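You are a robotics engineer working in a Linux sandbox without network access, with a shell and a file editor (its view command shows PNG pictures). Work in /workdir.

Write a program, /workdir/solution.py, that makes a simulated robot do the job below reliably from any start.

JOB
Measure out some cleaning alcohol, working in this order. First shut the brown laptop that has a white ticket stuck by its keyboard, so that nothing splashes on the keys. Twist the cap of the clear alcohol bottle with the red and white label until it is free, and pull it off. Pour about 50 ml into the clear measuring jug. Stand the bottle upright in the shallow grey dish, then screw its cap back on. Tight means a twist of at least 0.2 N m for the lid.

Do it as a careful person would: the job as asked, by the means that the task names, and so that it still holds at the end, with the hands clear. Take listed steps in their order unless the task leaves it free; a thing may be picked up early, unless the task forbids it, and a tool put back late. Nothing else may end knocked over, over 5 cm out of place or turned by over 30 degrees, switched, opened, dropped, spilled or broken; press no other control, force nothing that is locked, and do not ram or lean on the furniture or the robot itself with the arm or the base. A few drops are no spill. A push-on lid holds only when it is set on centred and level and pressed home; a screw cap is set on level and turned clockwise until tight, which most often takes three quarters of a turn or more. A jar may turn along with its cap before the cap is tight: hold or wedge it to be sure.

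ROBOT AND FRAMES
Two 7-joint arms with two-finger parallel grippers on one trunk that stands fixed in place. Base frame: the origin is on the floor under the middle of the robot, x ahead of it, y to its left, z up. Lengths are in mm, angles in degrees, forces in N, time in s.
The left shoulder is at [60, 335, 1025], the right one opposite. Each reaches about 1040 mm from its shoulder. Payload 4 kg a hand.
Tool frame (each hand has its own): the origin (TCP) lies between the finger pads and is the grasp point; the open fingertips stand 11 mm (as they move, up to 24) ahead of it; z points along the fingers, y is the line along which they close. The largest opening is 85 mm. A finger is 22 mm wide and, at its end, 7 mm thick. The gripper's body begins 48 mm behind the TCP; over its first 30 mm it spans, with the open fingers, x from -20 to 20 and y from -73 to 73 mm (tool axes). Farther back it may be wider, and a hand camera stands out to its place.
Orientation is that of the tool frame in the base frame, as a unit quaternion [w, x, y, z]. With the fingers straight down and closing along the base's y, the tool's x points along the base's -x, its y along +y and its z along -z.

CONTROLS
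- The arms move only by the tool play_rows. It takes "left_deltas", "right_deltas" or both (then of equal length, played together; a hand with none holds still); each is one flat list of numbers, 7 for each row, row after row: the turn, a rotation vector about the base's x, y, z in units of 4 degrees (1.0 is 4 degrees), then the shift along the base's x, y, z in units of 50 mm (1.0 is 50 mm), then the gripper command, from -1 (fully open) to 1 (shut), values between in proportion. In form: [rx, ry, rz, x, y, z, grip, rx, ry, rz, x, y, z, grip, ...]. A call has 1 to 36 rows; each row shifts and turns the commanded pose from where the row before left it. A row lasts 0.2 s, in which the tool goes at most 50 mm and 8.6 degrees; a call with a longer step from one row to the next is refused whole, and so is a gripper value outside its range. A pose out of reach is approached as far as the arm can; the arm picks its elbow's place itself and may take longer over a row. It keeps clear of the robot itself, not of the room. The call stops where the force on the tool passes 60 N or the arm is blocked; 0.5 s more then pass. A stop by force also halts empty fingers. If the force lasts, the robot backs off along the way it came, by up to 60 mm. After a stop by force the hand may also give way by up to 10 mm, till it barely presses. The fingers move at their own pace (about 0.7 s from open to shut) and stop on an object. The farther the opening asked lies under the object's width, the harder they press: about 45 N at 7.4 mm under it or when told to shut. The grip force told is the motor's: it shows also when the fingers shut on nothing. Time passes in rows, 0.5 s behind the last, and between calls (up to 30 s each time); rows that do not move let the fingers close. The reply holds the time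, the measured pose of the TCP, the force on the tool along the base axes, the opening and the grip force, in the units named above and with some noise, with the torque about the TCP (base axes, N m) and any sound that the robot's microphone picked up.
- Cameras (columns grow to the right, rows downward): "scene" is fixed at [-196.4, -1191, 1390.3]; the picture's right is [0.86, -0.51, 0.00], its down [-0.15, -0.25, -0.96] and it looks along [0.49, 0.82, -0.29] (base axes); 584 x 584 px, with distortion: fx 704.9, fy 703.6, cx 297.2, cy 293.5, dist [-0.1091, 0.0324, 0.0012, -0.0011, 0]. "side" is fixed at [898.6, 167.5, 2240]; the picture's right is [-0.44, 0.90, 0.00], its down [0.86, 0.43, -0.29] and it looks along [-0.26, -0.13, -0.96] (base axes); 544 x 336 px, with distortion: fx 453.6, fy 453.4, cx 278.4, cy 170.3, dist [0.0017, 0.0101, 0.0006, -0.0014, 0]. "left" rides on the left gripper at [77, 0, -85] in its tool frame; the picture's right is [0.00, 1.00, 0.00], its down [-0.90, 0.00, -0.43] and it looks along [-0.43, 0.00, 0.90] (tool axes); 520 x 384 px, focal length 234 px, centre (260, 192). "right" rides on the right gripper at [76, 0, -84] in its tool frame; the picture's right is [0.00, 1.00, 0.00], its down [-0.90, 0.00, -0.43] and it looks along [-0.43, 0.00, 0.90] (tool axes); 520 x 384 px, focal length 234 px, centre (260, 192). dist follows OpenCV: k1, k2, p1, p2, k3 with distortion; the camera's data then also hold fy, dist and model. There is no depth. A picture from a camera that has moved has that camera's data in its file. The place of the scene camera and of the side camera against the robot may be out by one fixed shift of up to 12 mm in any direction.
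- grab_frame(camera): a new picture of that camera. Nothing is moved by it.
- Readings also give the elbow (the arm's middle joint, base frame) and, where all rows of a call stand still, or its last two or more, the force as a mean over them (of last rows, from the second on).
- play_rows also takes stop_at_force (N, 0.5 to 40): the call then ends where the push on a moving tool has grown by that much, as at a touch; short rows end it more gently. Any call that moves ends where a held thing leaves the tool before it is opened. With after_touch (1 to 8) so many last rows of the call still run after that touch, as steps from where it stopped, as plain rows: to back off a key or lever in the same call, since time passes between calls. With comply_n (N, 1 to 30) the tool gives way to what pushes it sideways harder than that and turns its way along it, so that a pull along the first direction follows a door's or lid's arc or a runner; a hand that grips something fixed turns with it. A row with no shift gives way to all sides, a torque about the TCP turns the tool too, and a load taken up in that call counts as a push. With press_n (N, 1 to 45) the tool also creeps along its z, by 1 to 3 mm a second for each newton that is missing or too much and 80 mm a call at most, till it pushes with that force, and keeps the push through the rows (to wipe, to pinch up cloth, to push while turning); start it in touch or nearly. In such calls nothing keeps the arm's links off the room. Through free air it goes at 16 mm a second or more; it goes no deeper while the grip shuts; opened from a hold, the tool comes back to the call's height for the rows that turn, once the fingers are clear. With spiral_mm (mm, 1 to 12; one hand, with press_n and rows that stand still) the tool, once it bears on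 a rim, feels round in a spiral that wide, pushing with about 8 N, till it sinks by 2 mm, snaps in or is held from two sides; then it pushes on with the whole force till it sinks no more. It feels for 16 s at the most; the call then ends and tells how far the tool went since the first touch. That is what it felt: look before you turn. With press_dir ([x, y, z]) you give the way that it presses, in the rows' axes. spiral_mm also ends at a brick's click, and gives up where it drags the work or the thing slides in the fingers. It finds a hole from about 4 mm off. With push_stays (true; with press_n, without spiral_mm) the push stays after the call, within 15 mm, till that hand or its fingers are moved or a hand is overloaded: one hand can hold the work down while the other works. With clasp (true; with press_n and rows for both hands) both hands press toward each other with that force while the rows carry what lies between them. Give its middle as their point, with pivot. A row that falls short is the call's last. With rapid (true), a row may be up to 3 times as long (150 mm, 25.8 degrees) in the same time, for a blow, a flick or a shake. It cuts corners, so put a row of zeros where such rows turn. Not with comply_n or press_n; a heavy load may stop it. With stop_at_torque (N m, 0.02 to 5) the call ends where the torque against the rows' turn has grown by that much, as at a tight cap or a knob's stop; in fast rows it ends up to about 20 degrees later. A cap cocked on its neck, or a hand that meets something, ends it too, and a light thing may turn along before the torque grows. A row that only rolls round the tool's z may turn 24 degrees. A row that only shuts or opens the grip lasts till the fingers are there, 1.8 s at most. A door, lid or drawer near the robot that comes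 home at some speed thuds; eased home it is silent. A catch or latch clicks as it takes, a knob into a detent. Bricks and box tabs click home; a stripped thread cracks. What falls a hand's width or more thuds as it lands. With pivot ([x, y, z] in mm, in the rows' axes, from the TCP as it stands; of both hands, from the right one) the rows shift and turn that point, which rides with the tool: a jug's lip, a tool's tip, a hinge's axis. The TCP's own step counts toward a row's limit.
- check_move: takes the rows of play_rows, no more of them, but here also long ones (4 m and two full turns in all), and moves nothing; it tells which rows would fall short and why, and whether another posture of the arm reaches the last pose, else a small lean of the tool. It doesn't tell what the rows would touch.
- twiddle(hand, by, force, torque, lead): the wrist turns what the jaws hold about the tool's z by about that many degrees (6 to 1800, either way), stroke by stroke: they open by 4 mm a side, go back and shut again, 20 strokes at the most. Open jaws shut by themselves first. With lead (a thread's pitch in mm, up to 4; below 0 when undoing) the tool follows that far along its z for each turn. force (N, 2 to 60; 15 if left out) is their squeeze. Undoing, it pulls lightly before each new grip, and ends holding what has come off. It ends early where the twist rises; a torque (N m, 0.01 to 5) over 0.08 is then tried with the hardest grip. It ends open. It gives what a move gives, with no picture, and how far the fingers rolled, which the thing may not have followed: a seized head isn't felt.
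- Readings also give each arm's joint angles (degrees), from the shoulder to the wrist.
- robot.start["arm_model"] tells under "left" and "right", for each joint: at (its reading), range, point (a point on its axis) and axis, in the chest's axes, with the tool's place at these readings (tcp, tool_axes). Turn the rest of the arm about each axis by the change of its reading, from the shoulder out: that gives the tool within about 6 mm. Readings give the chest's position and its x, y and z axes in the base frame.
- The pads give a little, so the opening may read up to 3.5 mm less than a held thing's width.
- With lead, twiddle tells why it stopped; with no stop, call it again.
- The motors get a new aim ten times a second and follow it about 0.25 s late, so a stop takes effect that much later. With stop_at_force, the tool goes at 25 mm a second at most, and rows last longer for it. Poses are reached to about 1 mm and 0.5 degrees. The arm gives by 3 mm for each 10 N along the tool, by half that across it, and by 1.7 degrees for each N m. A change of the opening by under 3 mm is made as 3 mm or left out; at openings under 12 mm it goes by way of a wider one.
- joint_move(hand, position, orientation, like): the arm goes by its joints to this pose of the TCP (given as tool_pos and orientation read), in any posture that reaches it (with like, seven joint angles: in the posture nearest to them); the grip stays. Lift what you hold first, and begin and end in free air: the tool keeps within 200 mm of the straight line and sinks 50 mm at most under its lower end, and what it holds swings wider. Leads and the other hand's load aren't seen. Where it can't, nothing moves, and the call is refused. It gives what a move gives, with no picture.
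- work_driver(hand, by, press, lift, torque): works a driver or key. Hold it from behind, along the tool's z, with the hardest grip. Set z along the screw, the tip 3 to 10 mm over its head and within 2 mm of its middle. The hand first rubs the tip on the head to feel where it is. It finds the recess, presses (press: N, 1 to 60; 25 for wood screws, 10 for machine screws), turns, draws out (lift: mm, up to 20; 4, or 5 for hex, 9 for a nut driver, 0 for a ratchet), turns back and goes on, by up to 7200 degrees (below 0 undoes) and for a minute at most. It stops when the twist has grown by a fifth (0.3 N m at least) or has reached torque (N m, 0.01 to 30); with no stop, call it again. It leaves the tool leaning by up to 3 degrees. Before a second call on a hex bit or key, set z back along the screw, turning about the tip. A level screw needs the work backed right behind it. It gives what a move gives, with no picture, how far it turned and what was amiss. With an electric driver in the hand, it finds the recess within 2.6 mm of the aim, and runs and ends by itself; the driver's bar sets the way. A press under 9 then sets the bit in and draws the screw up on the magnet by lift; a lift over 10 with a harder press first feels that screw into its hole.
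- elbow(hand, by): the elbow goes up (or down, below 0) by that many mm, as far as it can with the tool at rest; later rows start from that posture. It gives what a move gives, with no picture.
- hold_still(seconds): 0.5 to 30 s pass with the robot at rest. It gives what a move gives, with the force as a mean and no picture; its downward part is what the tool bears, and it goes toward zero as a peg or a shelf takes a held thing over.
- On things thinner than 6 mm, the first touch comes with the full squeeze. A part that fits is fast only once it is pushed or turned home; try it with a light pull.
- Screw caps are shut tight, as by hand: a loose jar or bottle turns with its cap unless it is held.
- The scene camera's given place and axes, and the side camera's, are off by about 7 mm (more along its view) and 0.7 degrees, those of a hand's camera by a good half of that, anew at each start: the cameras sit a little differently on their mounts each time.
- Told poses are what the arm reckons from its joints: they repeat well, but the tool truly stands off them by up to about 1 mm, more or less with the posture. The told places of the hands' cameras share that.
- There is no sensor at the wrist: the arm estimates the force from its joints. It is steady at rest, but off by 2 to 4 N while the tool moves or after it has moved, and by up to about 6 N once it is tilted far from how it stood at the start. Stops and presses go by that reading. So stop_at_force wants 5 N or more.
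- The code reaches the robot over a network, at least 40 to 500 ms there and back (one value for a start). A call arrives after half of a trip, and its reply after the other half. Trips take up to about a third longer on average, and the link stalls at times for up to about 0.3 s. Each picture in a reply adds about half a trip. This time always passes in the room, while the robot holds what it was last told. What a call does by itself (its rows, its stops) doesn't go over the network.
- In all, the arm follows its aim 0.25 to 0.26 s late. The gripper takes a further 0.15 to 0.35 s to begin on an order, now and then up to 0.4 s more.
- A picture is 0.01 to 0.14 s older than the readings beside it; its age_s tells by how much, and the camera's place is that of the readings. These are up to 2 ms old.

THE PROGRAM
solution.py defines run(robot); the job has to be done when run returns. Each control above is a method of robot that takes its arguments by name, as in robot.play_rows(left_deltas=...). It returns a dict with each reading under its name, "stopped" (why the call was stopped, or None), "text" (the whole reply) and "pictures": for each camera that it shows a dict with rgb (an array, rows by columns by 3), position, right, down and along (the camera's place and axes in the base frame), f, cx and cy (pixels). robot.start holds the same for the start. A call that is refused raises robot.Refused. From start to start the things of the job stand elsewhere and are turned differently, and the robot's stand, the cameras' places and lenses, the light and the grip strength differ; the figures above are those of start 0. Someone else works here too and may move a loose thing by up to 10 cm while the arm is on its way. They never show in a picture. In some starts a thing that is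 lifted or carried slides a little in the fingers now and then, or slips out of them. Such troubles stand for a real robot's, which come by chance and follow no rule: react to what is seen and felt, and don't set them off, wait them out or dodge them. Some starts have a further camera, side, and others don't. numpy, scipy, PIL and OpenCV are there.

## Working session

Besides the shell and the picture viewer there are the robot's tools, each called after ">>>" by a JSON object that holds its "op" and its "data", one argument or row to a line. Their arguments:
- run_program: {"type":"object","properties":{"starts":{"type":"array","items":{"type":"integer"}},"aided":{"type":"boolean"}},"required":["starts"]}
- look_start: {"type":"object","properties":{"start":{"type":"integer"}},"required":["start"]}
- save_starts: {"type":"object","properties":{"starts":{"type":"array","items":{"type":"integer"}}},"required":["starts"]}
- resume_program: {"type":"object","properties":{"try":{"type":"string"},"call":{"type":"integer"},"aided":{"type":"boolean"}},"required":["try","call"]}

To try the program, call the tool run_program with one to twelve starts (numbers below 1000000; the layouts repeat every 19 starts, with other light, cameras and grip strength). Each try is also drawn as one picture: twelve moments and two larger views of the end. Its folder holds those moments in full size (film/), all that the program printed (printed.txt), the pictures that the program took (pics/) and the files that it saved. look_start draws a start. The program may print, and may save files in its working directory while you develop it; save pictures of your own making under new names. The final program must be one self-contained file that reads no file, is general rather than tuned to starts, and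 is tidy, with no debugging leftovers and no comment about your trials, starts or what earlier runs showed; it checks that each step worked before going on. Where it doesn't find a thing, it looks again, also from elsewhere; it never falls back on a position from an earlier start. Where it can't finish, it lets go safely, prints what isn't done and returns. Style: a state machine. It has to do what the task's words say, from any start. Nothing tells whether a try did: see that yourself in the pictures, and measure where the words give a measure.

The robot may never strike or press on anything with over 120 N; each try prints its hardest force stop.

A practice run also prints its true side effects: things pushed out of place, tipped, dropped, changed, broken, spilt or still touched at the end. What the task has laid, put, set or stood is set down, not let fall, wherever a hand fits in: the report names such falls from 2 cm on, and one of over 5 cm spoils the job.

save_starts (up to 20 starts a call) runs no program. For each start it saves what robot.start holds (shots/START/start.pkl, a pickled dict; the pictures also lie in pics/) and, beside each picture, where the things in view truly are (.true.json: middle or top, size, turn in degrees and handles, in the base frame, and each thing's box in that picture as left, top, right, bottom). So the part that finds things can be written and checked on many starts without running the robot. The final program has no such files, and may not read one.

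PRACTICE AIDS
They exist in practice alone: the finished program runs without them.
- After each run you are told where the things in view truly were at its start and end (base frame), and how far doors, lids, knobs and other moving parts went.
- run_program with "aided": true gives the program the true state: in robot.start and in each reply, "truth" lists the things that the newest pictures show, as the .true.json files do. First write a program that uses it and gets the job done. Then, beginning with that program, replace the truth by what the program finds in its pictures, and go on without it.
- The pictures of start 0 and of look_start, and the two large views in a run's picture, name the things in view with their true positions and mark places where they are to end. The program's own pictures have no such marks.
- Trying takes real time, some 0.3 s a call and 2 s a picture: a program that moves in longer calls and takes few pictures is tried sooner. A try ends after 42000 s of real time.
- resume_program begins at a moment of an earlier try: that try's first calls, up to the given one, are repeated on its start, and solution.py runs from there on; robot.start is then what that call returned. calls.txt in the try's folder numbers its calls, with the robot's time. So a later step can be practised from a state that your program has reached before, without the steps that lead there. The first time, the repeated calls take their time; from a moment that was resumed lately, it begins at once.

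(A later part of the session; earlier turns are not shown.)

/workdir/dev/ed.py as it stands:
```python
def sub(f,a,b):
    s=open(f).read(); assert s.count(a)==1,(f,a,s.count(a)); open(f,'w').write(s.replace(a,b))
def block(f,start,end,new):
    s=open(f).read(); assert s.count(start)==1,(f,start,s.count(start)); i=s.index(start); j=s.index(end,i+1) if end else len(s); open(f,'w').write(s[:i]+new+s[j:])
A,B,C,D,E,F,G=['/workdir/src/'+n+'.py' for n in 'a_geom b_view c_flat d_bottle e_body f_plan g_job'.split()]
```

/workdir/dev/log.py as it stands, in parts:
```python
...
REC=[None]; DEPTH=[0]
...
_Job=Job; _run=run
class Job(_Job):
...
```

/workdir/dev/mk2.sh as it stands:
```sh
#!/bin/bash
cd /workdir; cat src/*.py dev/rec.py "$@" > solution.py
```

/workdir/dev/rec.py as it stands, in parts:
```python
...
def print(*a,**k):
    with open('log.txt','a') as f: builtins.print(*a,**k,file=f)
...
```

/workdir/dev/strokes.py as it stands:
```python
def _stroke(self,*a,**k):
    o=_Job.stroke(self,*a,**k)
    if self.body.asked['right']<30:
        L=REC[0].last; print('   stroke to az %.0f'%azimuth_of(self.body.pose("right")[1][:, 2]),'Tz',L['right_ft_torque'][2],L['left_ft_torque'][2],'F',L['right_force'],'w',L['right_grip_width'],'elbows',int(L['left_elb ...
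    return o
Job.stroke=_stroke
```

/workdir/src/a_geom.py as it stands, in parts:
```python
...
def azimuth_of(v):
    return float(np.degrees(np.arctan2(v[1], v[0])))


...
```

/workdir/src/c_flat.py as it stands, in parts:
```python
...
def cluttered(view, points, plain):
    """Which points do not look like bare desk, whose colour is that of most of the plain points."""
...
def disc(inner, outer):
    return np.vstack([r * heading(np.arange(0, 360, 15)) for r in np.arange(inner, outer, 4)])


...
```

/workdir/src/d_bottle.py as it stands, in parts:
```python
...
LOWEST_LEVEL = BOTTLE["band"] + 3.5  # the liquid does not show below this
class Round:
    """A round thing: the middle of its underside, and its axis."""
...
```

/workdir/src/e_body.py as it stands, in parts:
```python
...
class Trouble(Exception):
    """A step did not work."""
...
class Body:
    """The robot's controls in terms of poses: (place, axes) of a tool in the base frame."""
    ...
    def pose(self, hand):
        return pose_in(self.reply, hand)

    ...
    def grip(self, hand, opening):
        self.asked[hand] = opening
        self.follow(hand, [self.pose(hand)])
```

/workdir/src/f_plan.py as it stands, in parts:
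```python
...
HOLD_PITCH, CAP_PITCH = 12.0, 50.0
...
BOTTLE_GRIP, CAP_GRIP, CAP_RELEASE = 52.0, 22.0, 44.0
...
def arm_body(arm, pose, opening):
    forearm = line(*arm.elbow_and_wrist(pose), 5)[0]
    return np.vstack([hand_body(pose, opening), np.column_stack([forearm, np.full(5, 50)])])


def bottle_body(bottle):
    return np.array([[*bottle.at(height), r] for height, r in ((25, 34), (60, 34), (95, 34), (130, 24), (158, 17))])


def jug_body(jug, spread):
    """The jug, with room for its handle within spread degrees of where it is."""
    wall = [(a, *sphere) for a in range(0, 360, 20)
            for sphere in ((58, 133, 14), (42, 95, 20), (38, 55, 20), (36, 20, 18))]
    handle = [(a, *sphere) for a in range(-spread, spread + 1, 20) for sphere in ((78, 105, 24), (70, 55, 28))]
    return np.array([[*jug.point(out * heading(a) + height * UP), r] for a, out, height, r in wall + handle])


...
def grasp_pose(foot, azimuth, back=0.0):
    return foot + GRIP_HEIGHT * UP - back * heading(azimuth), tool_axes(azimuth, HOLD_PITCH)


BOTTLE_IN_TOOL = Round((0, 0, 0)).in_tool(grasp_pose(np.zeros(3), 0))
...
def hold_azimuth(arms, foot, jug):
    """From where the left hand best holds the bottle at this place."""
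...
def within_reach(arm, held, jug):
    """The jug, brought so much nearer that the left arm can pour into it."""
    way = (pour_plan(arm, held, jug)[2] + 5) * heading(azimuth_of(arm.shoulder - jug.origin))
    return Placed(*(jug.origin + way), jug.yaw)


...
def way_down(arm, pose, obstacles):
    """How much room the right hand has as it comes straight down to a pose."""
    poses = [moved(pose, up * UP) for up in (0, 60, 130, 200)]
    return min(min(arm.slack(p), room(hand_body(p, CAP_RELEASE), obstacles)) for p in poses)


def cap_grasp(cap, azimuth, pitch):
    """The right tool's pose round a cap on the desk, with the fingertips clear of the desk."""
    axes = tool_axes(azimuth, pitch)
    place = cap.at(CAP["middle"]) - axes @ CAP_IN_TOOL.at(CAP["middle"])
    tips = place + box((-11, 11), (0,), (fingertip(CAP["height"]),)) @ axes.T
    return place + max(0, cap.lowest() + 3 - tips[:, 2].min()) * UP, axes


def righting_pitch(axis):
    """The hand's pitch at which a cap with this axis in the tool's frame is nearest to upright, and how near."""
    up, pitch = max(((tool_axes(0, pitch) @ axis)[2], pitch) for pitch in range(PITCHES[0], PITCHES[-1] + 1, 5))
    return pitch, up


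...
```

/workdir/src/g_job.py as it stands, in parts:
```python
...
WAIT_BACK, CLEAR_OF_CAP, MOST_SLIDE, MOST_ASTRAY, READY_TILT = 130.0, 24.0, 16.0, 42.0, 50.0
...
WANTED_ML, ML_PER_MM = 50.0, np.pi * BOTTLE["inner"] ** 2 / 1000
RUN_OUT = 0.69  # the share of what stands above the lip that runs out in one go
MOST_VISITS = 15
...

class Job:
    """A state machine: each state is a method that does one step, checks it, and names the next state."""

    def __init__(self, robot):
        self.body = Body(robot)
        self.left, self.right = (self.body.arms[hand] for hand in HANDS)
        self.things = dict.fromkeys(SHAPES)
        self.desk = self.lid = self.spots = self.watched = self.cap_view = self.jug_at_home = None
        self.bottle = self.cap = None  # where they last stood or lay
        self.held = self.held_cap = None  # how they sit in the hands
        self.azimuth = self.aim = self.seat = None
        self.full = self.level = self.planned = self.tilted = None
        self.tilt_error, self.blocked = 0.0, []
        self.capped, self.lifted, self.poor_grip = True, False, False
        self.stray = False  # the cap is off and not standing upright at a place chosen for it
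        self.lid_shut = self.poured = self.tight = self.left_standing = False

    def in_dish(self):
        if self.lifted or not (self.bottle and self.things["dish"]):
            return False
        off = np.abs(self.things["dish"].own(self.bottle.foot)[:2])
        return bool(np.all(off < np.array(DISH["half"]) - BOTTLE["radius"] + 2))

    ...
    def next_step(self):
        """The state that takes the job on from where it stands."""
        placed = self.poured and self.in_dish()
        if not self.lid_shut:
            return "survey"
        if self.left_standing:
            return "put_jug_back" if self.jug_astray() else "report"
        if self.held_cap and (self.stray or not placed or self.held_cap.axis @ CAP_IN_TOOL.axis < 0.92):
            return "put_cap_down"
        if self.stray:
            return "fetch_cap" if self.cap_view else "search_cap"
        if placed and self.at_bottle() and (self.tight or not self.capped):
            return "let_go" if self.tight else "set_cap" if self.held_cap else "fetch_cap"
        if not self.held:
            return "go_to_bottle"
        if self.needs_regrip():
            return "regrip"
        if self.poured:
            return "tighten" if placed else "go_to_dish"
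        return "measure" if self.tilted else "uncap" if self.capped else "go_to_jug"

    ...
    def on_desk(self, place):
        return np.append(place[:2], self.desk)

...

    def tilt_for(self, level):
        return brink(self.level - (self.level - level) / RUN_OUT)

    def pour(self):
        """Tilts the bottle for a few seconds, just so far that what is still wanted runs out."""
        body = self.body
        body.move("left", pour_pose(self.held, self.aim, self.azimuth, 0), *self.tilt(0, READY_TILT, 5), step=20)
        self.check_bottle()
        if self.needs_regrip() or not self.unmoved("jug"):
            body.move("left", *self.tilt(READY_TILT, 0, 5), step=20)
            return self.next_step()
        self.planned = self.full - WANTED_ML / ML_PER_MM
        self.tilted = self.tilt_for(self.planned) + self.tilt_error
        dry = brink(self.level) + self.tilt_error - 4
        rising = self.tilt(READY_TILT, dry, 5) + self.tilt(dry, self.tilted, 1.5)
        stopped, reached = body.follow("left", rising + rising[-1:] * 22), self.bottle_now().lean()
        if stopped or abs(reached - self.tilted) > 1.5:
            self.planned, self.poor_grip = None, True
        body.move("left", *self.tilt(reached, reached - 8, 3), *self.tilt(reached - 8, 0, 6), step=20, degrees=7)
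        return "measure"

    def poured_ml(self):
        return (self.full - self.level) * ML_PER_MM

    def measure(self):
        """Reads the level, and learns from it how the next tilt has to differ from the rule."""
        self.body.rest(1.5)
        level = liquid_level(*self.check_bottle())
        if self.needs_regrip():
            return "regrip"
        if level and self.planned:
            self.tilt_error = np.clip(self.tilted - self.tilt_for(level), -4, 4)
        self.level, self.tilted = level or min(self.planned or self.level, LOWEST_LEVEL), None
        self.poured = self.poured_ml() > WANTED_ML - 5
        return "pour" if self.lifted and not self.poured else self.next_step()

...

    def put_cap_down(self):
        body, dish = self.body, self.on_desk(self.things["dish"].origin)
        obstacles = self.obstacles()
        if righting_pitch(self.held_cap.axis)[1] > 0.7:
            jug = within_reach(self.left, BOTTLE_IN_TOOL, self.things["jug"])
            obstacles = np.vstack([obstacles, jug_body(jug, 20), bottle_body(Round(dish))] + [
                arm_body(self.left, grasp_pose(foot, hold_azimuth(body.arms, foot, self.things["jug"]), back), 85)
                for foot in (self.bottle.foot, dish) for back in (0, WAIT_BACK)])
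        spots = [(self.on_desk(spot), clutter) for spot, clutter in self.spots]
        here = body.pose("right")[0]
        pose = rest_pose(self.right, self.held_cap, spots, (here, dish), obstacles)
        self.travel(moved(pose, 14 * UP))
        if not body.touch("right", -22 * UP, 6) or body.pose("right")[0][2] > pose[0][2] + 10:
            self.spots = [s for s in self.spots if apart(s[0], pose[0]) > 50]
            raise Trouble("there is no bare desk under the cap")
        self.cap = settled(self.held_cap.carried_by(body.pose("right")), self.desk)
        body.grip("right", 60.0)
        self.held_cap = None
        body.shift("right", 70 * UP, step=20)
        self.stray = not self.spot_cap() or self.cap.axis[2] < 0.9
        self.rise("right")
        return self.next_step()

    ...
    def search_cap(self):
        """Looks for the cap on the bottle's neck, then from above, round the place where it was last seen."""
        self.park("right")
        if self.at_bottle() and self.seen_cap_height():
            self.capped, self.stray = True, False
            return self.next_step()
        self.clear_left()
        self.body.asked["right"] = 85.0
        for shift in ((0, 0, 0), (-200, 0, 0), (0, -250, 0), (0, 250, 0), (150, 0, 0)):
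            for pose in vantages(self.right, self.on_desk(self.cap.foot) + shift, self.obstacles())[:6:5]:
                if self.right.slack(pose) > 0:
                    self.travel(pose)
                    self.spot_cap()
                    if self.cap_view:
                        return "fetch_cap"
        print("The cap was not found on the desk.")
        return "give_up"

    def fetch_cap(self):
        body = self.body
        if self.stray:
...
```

```bash
cd /workdir; md5sum solution.py old/final_a.py; for d in runs/0[012]*; do [ -f $d/log.txt ] && grep -H '^POUR' $d/log.txt | grep -v 'tilt 90 ' ; done | sed 's/runs\///; s/\/log.txt:POUR//' | awk '{printf "%s full %s from %s tilt %.2f to %.2f  ml %.1f total %.1f ", $1,$3,$5,$7,$9,($5-$9)*3.019,($3-$9)*3.019; for(i=10;i<=NF;i++) printf "%s ",$i; print ""}'
```

```text
5a63493a6ecfcda6007172e5c758cc2e  solution.py
5a63493a6ecfcda6007172e5c758cc2e  old/final_a.py
020_start146 full 65.4 from 65.4 tilt 88.95 to 54.53  ml 32.8 total 32.8 held [-79.2 -0.1 18.3] [0.977, 0.001, -0.213] 
020_start146 full 65.4 from 54.5 tilt 90.10 to 48.31  ml 18.7 total 51.6 held [-79.1 -0.1 18.4] [0.977, 0.001, -0.214] 
020_start153 full 63.6 from 63.6 tilt 89.37 to 53.94  ml 29.2 total 29.2 held [-79. 0.6 16.6] [0.981, -0.002, -0.193] 
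020_start153 full 63.6 from 53.9 tilt 90.81 to 45.90  ml 24.2 total 53.4 held [-83.2 0.6 19.8] [0.972, -0.002, -0.235] 
020_start160 full 68.9 from 68.9 tilt 88.16 to 56.82  ml 36.5 total 36.5 held [-84.2 0.2 21. ] [0.969, -0.001, -0.249] 
020_start160 full 68.9 from 56.8 tilt 89.04 to 51.08  ml 17.3 total 53.8 held [-85.9 0.3 21.2] [0.955, -0.001, -0.296] 
022_start158 full 89.6 from 73.1 tilt 0.00 to 72.94  ml 0.5 total 50.3 held [-78.3 -0.8 18.1] [0.979, 0.008, -0.206] 
022_start159 full 72.2 from 55.7 tilt 0.00 to 54.77  ml 2.8 total 52.6 held [-78.5 0.6 18.5] [0.979, -0.004, -0.205] 
022_start165 full 71.9 from 55.4 tilt 0.00 to 54.44  ml 2.9 total 52.7 held [-78.3 0.7 18.8] [0.978, -0.001, -0.21] 
022_start166 full 88.9 from 72.4 tilt 0.00 to 72.79  ml -1.2 total 48.6 held [-78.7 -0.2 15.7] [0.981, -0.0, -0.192] 
022_start167 full 77.0 from 60.5 tilt 0.00 to 61.16  ml -2.0 total 47.8 held [-80.8 -0.4 18.6] [0.975, 0.001, -0.224] 
022_start168 full 76.8 from 60.3 tilt 0.00 to 60.34  ml -0.1 total 49.7 held [-83.7 -0.3 20.3] [0.968, 0.001, -0.253] 
022_start172 full 91.9 from 75.4 tilt 0.00 to 74.83  ml 1.7 total 51.5 held [-90.3 -0.1 24. ] [0.958, 0.001, -0.286] 
024_start187 full 72.4 from 72.4 tilt 88.58 to 57.35  ml 45.4 total 45.4 held [-79. -0.4 16.1] [0.981, 0.001, -0.196] 
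024_start189 full 69.6 from 69.6 tilt 89.22 to 55.12  ml 43.7 total 43.7 held [-79.3 0.1 17.6] [0.981, -0.0, -0.195] 
024_start189 full 69.6 from 55.1 tilt 88.27 to 53.99  ml 3.3 total 47.1 held [-79.4 0.1 17.6] [0.981, -0.0, -0.194] 
024_start190 full 58.9 from 58.9 tilt 91.91 to 42.66  ml 49.0 total 49.0 held [-79.9 0.7 16.3] [0.975, -0.005, -0.221] 
024_start192 full 58.4 from 58.4 tilt 92.04 to 41.61  ml 50.7 total 50.7 held [-78.5 -0.3 18.2] [0.981, 0.002, -0.196] 
024_start193 full 57.1 from 57.1 tilt 92.39 to 41.78  ml 46.3 total 46.3 held [-79. 0.3 16.7] [0.98, -0.001, -0.198] 
024_start194 full 59.9 from 59.9 tilt 91.66 to 59.86  ml 0.1 total 0.1 held [-79.2 -0.2 17.5] [0.981, 0.004, -0.194] 
024_start194 full 59.9 from 59.9 tilt 91.66 to 44.16  ml 47.5 total 47.5 held [-78.4 0.7 16.2] [0.98, -0.004, -0.198] 
024_start199 full 61.4 from 61.4 tilt 91.25 to 45.94  ml 46.7 total 46.7 held [-78.8 0.2 16.4] [0.982, -0.005, -0.188] 
024_start201 full 57.8 from 57.8 tilt 92.19 to 42.51  ml 46.2 total 46.2 held [-79.1 -0.2 17.5] [0.98, 0.004, -0.2] 
025_start196 full 62.6 from 62.6 tilt 91.30 to 45.36  ml 52.0 total 52.0 held [-79.2 0.6 17.9] [0.978, -0.004, -0.21] 
025_start197 full 75.6 from 75.6 tilt 88.40 to 75.29  ml 0.9 total 0.9 held [-78.6 0.8 17.9] [0.979, -0.007, -0.202] 
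025_start197 full 75.6 from 75.3 tilt 93.73 to 72.28  ml 9.1 total 10.0 held [-78.6 0.8 17.9] [0.979, -0.007, -0.202] 
025_start197 full 75.6 from 72.3 tilt 97.78 to 72.38  ml -0.3 total 9.7 held [-78.6 0.8 17.8] [0.98, -0.007, -0.201] 
025_start197 full 75.6 from 72.4 tilt 102.21 to 71.45  ml 2.9 total 12.5 held [-78.7 0.8 17.8] [0.98, -0.007, -0.2] 
025_start197 full 75.6 from 71.5 tilt 106.21 to 71.35  ml 0.4 total 12.8 held [-78.6 0.8 17.9] [0.98, -0.007, -0.2] 
025_start197 full 75.6 from 71.4 tilt 110.27 to 71.65  ml -0.8 total 11.9 held [-78.5 1. 16.9] [0.98, -0.007, -0.201] 
025_start197 full 75.6 from 71.7 tilt 114.47 to 71.89  ml -0.6 total 11.2 held [-78.5 1. 17. ] [0.98, -0.007, -0.201] 
025_start197 full 75.6 from 71.9 tilt 118.74 to 71.86  ml 0.1 total 11.3 held [-78.4 1. 17.1] [0.98, -0.007, -0.201] 
025_start197 full 75.6 from 71.9 tilt 122.98 to 73.63  ml -5.2 total 5.9 held [-78.4 0.7 16.4] [0.98, -0.007, -0.2] 
025_start197 full 75.6 from 73.6 tilt 128.00 to 74.01  ml -1.2 total 4.8 held [-78.4 0.6 16.5] [0.98, -0.007, -0.2] 
025_start197 full 75.6 from 74.0 tilt 132.99 to 75.29  ml -3.9 total 0.9 held [-78.5 0.6 17.1] [0.98, -0.007, -0.2] 
025_start197 full 75.6 from 75.3 tilt 138.50 to 75.55  ml -0.8 total 0.1 held [-78.6 0.8 18. ] [0.98, -0.007, -0.2] 
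025_start197 full 75.6 from 75.6 tilt 143.99 to 78.66  ml -9.2 total -9.2 held [-78.4 0.4 16.7] [0.979, -0.007, -0.202] 
025_start197 full 75.6 from 78.7 tilt 150.82 to 79.32  ml -1.9 total -11.2 held [-78.6 0.8 17. ] [0.98, -0.007, -0.198] 
025_start197 full 75.6 from 79.3 tilt 157.60 to 81.69  ml -7.2 total -18.4 held [-78.8 1.1 15.2] [0.982, -0.007, -0.189] 
025_start198 full 68.4 from 68.4 tilt 90.01 to 51.06  ml 52.4 total 52.4 held [-78.8 -0.7 16.7] [0.984, 0.003, -0.181] 
025_start200 full 55.7 from 55.7 tilt 92.83 to 40.58  ml 45.6 total 45.6 held [-77.8 -0.4 17.9] [0.978, 0.001, -0.21] 
025_start202 full 58.7 from 58.7 tilt 92.16 to 40.08  ml 56.2 total 56.2 held [-78.6 0.4 17.1] [0.979, -0.004, -0.203] 
025_start203 full 55.2 from 55.2 tilt 92.92 to 38.10  ml 51.6 total 51.6 held [-79. -0.1 18.4] [0.98, 0.001, -0.198] 
025_start204 full 65.1 from 65.1 tilt 90.73 to 48.38  ml 50.5 total 50.5 held [-79.7 0.4 17.9] [0.981, -0.002, -0.194] 
025_start207 full 59.2 from 59.2 tilt 92.04 to 41.62  ml 53.1 total 53.1 held [-78.3 0.1 18.2] [0.978, 0.0, -0.207] 
026_start197 full 75.9 from 75.9 tilt 88.17 to 58.31  ml 53.1 total 53.1 held [-78.9 0.1 18.4] [0.978, 0.0, -0.207] 
026_start204 full 64.9 from 64.9 tilt 90.61 to 47.07  ml 53.8 total 53.8 held [-83. 0.1 19.6] [0.969, -0.001, -0.246] 
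026_start210 full 64.5 from 64.5 tilt 90.71 to 46.84  ml 53.3 total 53.3 held [-78.3 0. 17.2] [0.982, 0.002, -0.191] 
026_start211 full 73.2 from 73.2 tilt 88.77 to 56.93  ml 49.1 total 49.1 held [-78.9 0.4 16.7] [0.981, -0.001, -0.193] 
026_start212 full 72.8 from 72.8 tilt 88.86 to 56.20  ml 50.1 total 50.1 held [-79.5 -0.7 16.9] [0.981, 0.007, -0.194] 
026_start213 full 70.2 from 70.2 tilt 89.44 to 53.15  ml 51.5 total 51.5 held [-79.3 0.1 16.4] [0.979, -0.002, -0.202] 
026_start214 full 59.4 from 59.4 tilt 91.83 to 43.92  ml 46.7 total 46.7 held [-77.9 -0.9 17.8] [0.978, 0.006, -0.207] 
026_start215 full 57.6 from 57.6 tilt 92.25 to 41.16  ml 49.6 total 49.6 held [-79.5 0.1 17.2] [0.981, -0.001, -0.193] 
026_start216 full 55.5 from 55.5 tilt 92.72 to 40.71  ml 44.7 total 44.7 held [-78.9 -0.7 19.4] [0.977, 0.004, -0.215] 
026_start216 full 55.5 from 40.7 tilt 91.83 to 39.97  ml 2.2 total 46.9 held [-78.8 -0.7 19.3] [0.976, 0.004, -0.216] 
026_start217 full 70.3 from 70.3 tilt 89.42 to 52.99  ml 52.3 total 52.3 held [-79.5 -0. 18. ] [0.979, -0.002, -0.203] 
026_start218 full 58.3 from 58.3 tilt 92.09 to 40.16  ml 54.8 total 54.8 held [-78.6 0.6 17.7] [0.979, -0.003, -0.202] 
026_start219 full 59.3 from 59.3 tilt 91.86 to 42.02  ml 52.2 total 52.2 held [-78.8 0.5 18.7] [0.979, -0.002, -0.206] 
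```

```bash
cd /workdir && cat > dev/t_pour.py <<'E'
import glob,re,numpy as np
from scipy.optimize import least_squares
np.set_printoptions(precision=2,suppress=True,linewidth=170)
D={}
import sys
for f in sorted(glob.glob('/workdir/runs/0[2-9]*/log.txt')):
    if '025_start197' in f: continue
    for m in re.finditer(r'POUR full ([\d.]+) from ([\d.]+) tilt ([\d.]+) to ([\d.]+) held \[(.*?)\] \[(.*?)\]',open(f).read()):
        L,t,to=float(m[2]),float(m[3]),float(m[4])
        if t in(0,90) or L-to<0.3: continue
        D.setdefault(f.split('/')[-2],[]).append((L,t,to,*map(float,m[6].split(',')),float(m[5].split()[1])))
def head(out,c): return out/2+np.sqrt(out**2/4+out/c)
for c in (0.07,0.08,0.093,0.11,0.13):
    A=np.array([v[0] for v in D.values()]); br=A[:,1]-0.222*head(A[:,0]-A[:,2],c)
    err=br-(99.7-0.222*A[:,0])
    X=np.column_stack([np.ones(len(A)),A[:,0]-65,np.degrees(A[:,4]),np.degrees(A[:,5]+0.2)]); w=np.linalg.lstsq(X,err,rcond=None)[0]
    print('c',c,'n',len(A),'sd',err.std().round(3),'fit',w.round(4).tolist(),'res sd',(err-X@w).std().round(3))
    for k,v in D.items():
        for a,b in zip(v,v[1:]):
            e=a[1]-0.222*head(a[0]-a[2],c)-(99.7-0.222*a[0]); H=max((b[1]-e-(99.7-0.222*b[0]))/0.222,0)
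            print('   ',k,'pred %.1f got %.1f ml'%(3.02*c*H*H/(1+c*H),3.02*(b[0]-b[2])))
E
python3 dev/t_pour.py
```

```text
c 0.07 n 30 sd 0.244 fit [-0.3874, -0.0159, 0.3908, 0.0837] res sd 0.205
    020_start146 pred 19.4 got 18.7 ml
    020_start153 pred 21.6 got 24.2 ml
    020_start160 pred 17.4 got 17.3 ml
    024_start189 pred 3.3 got 3.3 ml
    026_start216 pred 3.8 got 2.2 ml
c 0.08 n 30 sd 0.241 fit [-0.1977, -0.016, 0.3855, 0.0857] res sd 0.2
    020_start146 pred 19.1 got 18.7 ml
    020_start153 pred 21.4 got 24.2 ml
    020_start160 pred 16.9 got 17.3 ml
    024_start189 pred 2.6 got 3.3 ml
    026_start216 pred 3.0 got 2.2 ml
c 0.093 n 30 sd 0.238 fit [-0.0019, -0.0161, 0.3803, 0.0877] res sd 0.195
    020_start146 pred 18.7 got 18.7 ml
    020_start153 pred 21.2 got 24.2 ml
    020_start160 pred 16.4 got 17.3 ml
    024_start189 pred 1.8 got 3.3 ml
    026_start216 pred 2.2 got 2.2 ml
c 0.11 n 30 sd 0.235 fit [0.1953, -0.0162, 0.3753, 0.0897] res sd 0.192
    020_start146 pred 18.3 got 18.7 ml
    020_start153 pred 21.0 got 24.2 ml
    020_start160 pred 15.9 got 17.3 ml
    024_start189 pred 1.1 got 3.3 ml
    026_start216 pred 1.5 got 2.2 ml
c 0.13 n 30 sd 0.233 fit [0.3713, -0.0163, 0.3711, 0.0914] res sd 0.189
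    020_start146 pred 17.9 got 18.7 ml
    020_start153 pred 20.8 got 24.2 ml
    020_start160 pred 15.4 got 17.3 ml
    024_start189 pred 0.5 got 3.3 ml
    026_start216 pred 0.8 got 2.2 ml
```

```bash
cd /workdir && cat >> dev/t_pour.py <<'E'
print('joint')
keys=list(D)
def res(p):
    a,b,c=p[:3]; r=[]
    for k,o in zip(keys,p[3:]):
        for v in D[k]:
            H=max((v[1]-o-(a-b*v[0]))/b,0); r.append((c*H*H/(1+c*H)-(v[0]-v[2]))/0.35)
    return np.r_[r,p[3:]/0.22]
s=least_squares(res,np.r_[100,0.23,0.09,np.zeros(len(keys))]); C=np.linalg.inv(s.jac.T@s.jac)
print(s.x[:3].round(4).tolist(),np.sqrt(np.diag(C)[:3]).round(4).tolist(),'chi',(s.fun**2).sum(),len(s.fun)-len(s.x))
E
python3 dev/t_pour.py | tail -2
```

```text
joint
[99.7128, 0.2265, 0.0822] [0.318, 0.0062, 0.0107] chi 35.138313824531714 32
```

```bash
cd /workdir && cp -r src old/src_final_a && cat > /tmp/e5.py <<'E'
exec(open('/workdir/dev/ed.py').read())
block(G,'RUN_OUT = 0.69','class Job:','''TOP_UP_ML, CLOSE_ENOUGH_ML = 11.0, 3.0
MOST_VISITS = 15


def brink(level):
    """The tilt at which liquid that stands this high in the upright bottle comes to the lip."""
    return 99.7 - 0.2265 * level


def pouring_tilt(level, after):
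    """The tilt at which one pour takes the level down to after. The flow goes with the square of the head
    over the lip, so a part of the head is always left."""
    drop = max(level - after, 0)
    return brink(level - drop / 2 - np.sqrt(drop ** 2 / 4 + 12.2 * drop))


''')
block(G,'    def tilt_for(self, level):','    def pour(self):','')
sub(G,'''        """Tilts the bottle for a few seconds, just so far that what is still wanted runs out."""
''','''        """Tilts the bottle for a few seconds, just so far that what is still wanted runs out.
        A large amount is aimed short, to be topped up once it has been measured."""
''')
sub(G,'''        self.planned = self.full - WANTED_ML / ML_PER_MM
        self.tilted = self.tilt_for(self.planned) + self.tilt_error
''','''        wanted = WANTED_ML - self.poured_ml()
        self.planned = self.level - (wanted - TOP_UP_ML if wanted > 2.5 * TOP_UP_ML else wanted) / ML_PER_MM
        self.tilted = pouring_tilt(self.level, self.planned) + self.tilt_error
''')
sub(G,'''            self.tilt_error = np.clip(self.tilted - self.tilt_for(level), -4, 4)
        self.level, self.tilted = level or min(self.planned or self.level, LOWEST_LEVEL), None
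        self.poured = self.poured_ml() > WANTED_ML - 5
''','''            trust = min((self.level - self.planned) / 8, 1)
            miss = self.tilted - pouring_tilt(self.level, level) - self.tilt_error
            self.tilt_error = np.clip(self.tilt_error + trust * miss, -4, 4)
        self.level, self.tilted = level or self.planned or min(self.level, LOWEST_LEVEL), None
        self.poured = self.poured_ml() > WANTED_ML - CLOSE_ENOUGH_ML
''')
sub(G,'''    def put_cap_down(self):
        body, dish = self.body, self.on_desk(self.things["dish"].origin)
        obstacles = self.obstacles()
        if righting_pitch(self.held_cap.axis)[1] > 0.7:
            jug = within_reach(self.left, BOTTLE_IN_TOOL, self.things["jug"])
            obstacles = np.vstack([obstacles, jug_body(jug, 20), bottle_body(Round(dish))] + [
                arm_body(self.left, grasp_pose(foot, hold_azimuth(body.arms, foot, self.things["jug"]), back), 85)
                for foot in (self.bottle.foot, dish) for back in (0, WAIT_BACK)])
''','''    def later_obstacles(self):
        """What a cap has to lie clear of till it is needed again."""
        jug, dish = self.things["jug"], self.on_desk(self.things["dish"].origin)
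        left = [arm_body(self.left, grasp_pose(foot, hold_azimuth(self.body.arms, foot, jug), back), 85)
                for foot in (self.bottle.foot, dish) for back in (0, WAIT_BACK)]
        return np.vstack([self.obstacles(), jug_body(within_reach(self.left, BOTTLE_IN_TOOL, jug), 20),
                          bottle_body(Round(dish)), *left])

    def cap_may_stay(self):
        """Whether the cap that was just seen stands upright on bare desk, with room to take it later."""
        cap, obstacles = self.cap, self.later_obstacles()
        natural = azimuth_of(cap.foot - self.right.shoulder)
        free = max(way_down(self.right, cap_grasp(cap, natural + a, CAP_PITCH), obstacles) for a in range(-45, 76, 15))
        clutter = cluttered(self.cap_view, cap.foot + disc(32, 50), cap.foot + disc(32, 70)).mean()
        return cap.axis[2] > 0.9 and cap.foot[2] < self.desk + 10 and free > 15 and clutter < 0.15

    def put_cap_down(self):
        body, dish = self.body, self.on_desk(self.things["dish"].origin)
        obstacles = self.later_obstacles() if righting_pitch(self.held_cap.axis)[1] > 0.7 else self.obstacles()
''')
sub(G,'''                    if self.cap_view:
                        return "fetch_cap"
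        print("The cap was not found on the desk.")
        return "give_up"
''','''                    if self.cap_view:
                        self.stray = not self.cap_may_stay()
                        return self.next_step()
        print("The cap was not found on the desk.")
        self.cap, self.stray, self.left_standing = None, False, self.poured and self.in_dish()
        return self.next_step()
''')
sub(G,'''            return "let_go" if self.tight else "set_cap" if self.held_cap else "fetch_cap"
''','''            return "set_cap" if self.held_cap else "fetch_cap" if self.cap and not self.tight else "let_go"
''')
sub(G,'''not standing upright at a place chosen for it''','''not standing upright at a place with room for it''')
E
python3 /tmp/e5.py; python3 dev/unused.py; awk 'length>120{print FILENAME": "FNR": "length}' src/*.py; cat dev/drop.py; sed -n '/def next_step/,/def survey/p' src/g_job.py
```

```text
unused []
local likely_places {'plane'}
_move=Body.move; DROPPED=[]; SLID=[]
def _seed(body): return int(abs(body.robot.start['left_tool_pos'][0]*10))
def _drop_move(self,hand,*st,**k):
    if REC[0].tag=='put_cap_down' and not DROPPED and len(st)>5 and _seed(self)%2==0:
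        rng=np.random.default_rng(_seed(self))
        DROPPED.append(1); n=len(st)-2
        _move(self,hand,*st[:n],**k); p,a=self.pose(hand); t=rng.uniform(45,60)
        _move(self,hand,(p,turn(a[:,1],-t)@a)); print('   TEST DROP from',p,'tilt',t,'pitch',np.degrees(np.arcsin(-self.pose(hand)[1][2,2])))
        self.grip(hand,45.0); self.grip(hand,CAP_GRIP)
        raise Trouble('test drop')
    _move(self,hand,*st,**k)
Body.move=_drop_move
def _slid(self):
    if _seed(self.body)%2==1 and not SLID and REC[0].tag==('measure' if _seed(self.body)%4==1 else 'go_to_jug'):
        SLID.append(1); print('   TEST REGRIP'); return True
    return _Job.needs_regrip(self)
Job.needs_regrip=_slid
    def next_step(self):
        """The state that takes the job on from where it stands."""
        placed = self.poured and self.in_dish()
        if not self.lid_shut:
            return "survey"
        if self.left_standing:
            return "put_jug_back" if self.jug_astray() else "report"
        if self.held_cap and (self.stray or not placed or self.held_cap.axis @ CAP_IN_TOOL.axis < 0.92):
            return "put_cap_down"
        if self.stray:
            return "fetch_cap" if self.cap_view else "search_cap"
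        if placed and self.at_bottle() and (self.tight or not self.capped):
            return "set_cap" if self.held_cap else "fetch_cap" if self.cap and not self.tight else "let_go"
        if not self.held:
            return "go_to_bottle"
        if self.needs_regrip():
            return "regrip"
        if self.poured:
            return "tighten" if placed else "go_to_dish"
        return "measure" if self.tilted else "uncap" if self.capped else "go_to_jug"

    # -- finding things

    def survey(self):
```

```bash
cd /workdir && cat > dev/drop2.py <<'E'
_lower=Body.lower; DROPPED=[]
def _seed(body): return int(abs(body.robot.start['left_tool_pos'][0]*10))
def _drop_lower(self,hand,*st,**k):
    case=_seed(self)%4
    if REC[0].tag=='put_cap_down' and not DROPPED and case<3:
        DROPPED.append(1)
        _lower(self,hand,*st[:len(st)-(1,1,4)[case]],**k); print('   TEST DROP case',case,'from',self.pose(hand)[0])
        self.grip(hand,45.0); self.grip(hand,CAP_GRIP)
        if case==1 and _seed(self)%8==1: globals()['find_cap']=lambda *a: None; print('   TEST LOST')
        raise Trouble('test drop')
    _lower(self,hand,*st,**k)
Body.lower=_drop_lower
def _stay(self):
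    cap, obstacles = self.cap, self.later_obstacles()
    natural = azimuth_of(cap.foot - self.right.shoulder)
    free = max(way_down(self.right, cap_grasp(cap, natural + a, CAP_PITCH), obstacles) for a in range(-45, 76, 15))
    clutter = cluttered(self.cap_view, cap.foot + disc(32, 50), cap.foot + disc(32, 70)).mean()
    o=_Job.cap_may_stay(self); print('   STAY',o,cap.foot,cap.axis,'free %.0f clutter %.2f'%(free,clutter)); return o
Job.cap_may_stay=_stay
E
dev/mk2.sh dev/log.py dev/strokes.py dev/drop2.py; python3 -c "import solution"
```

```text
(no output)
```

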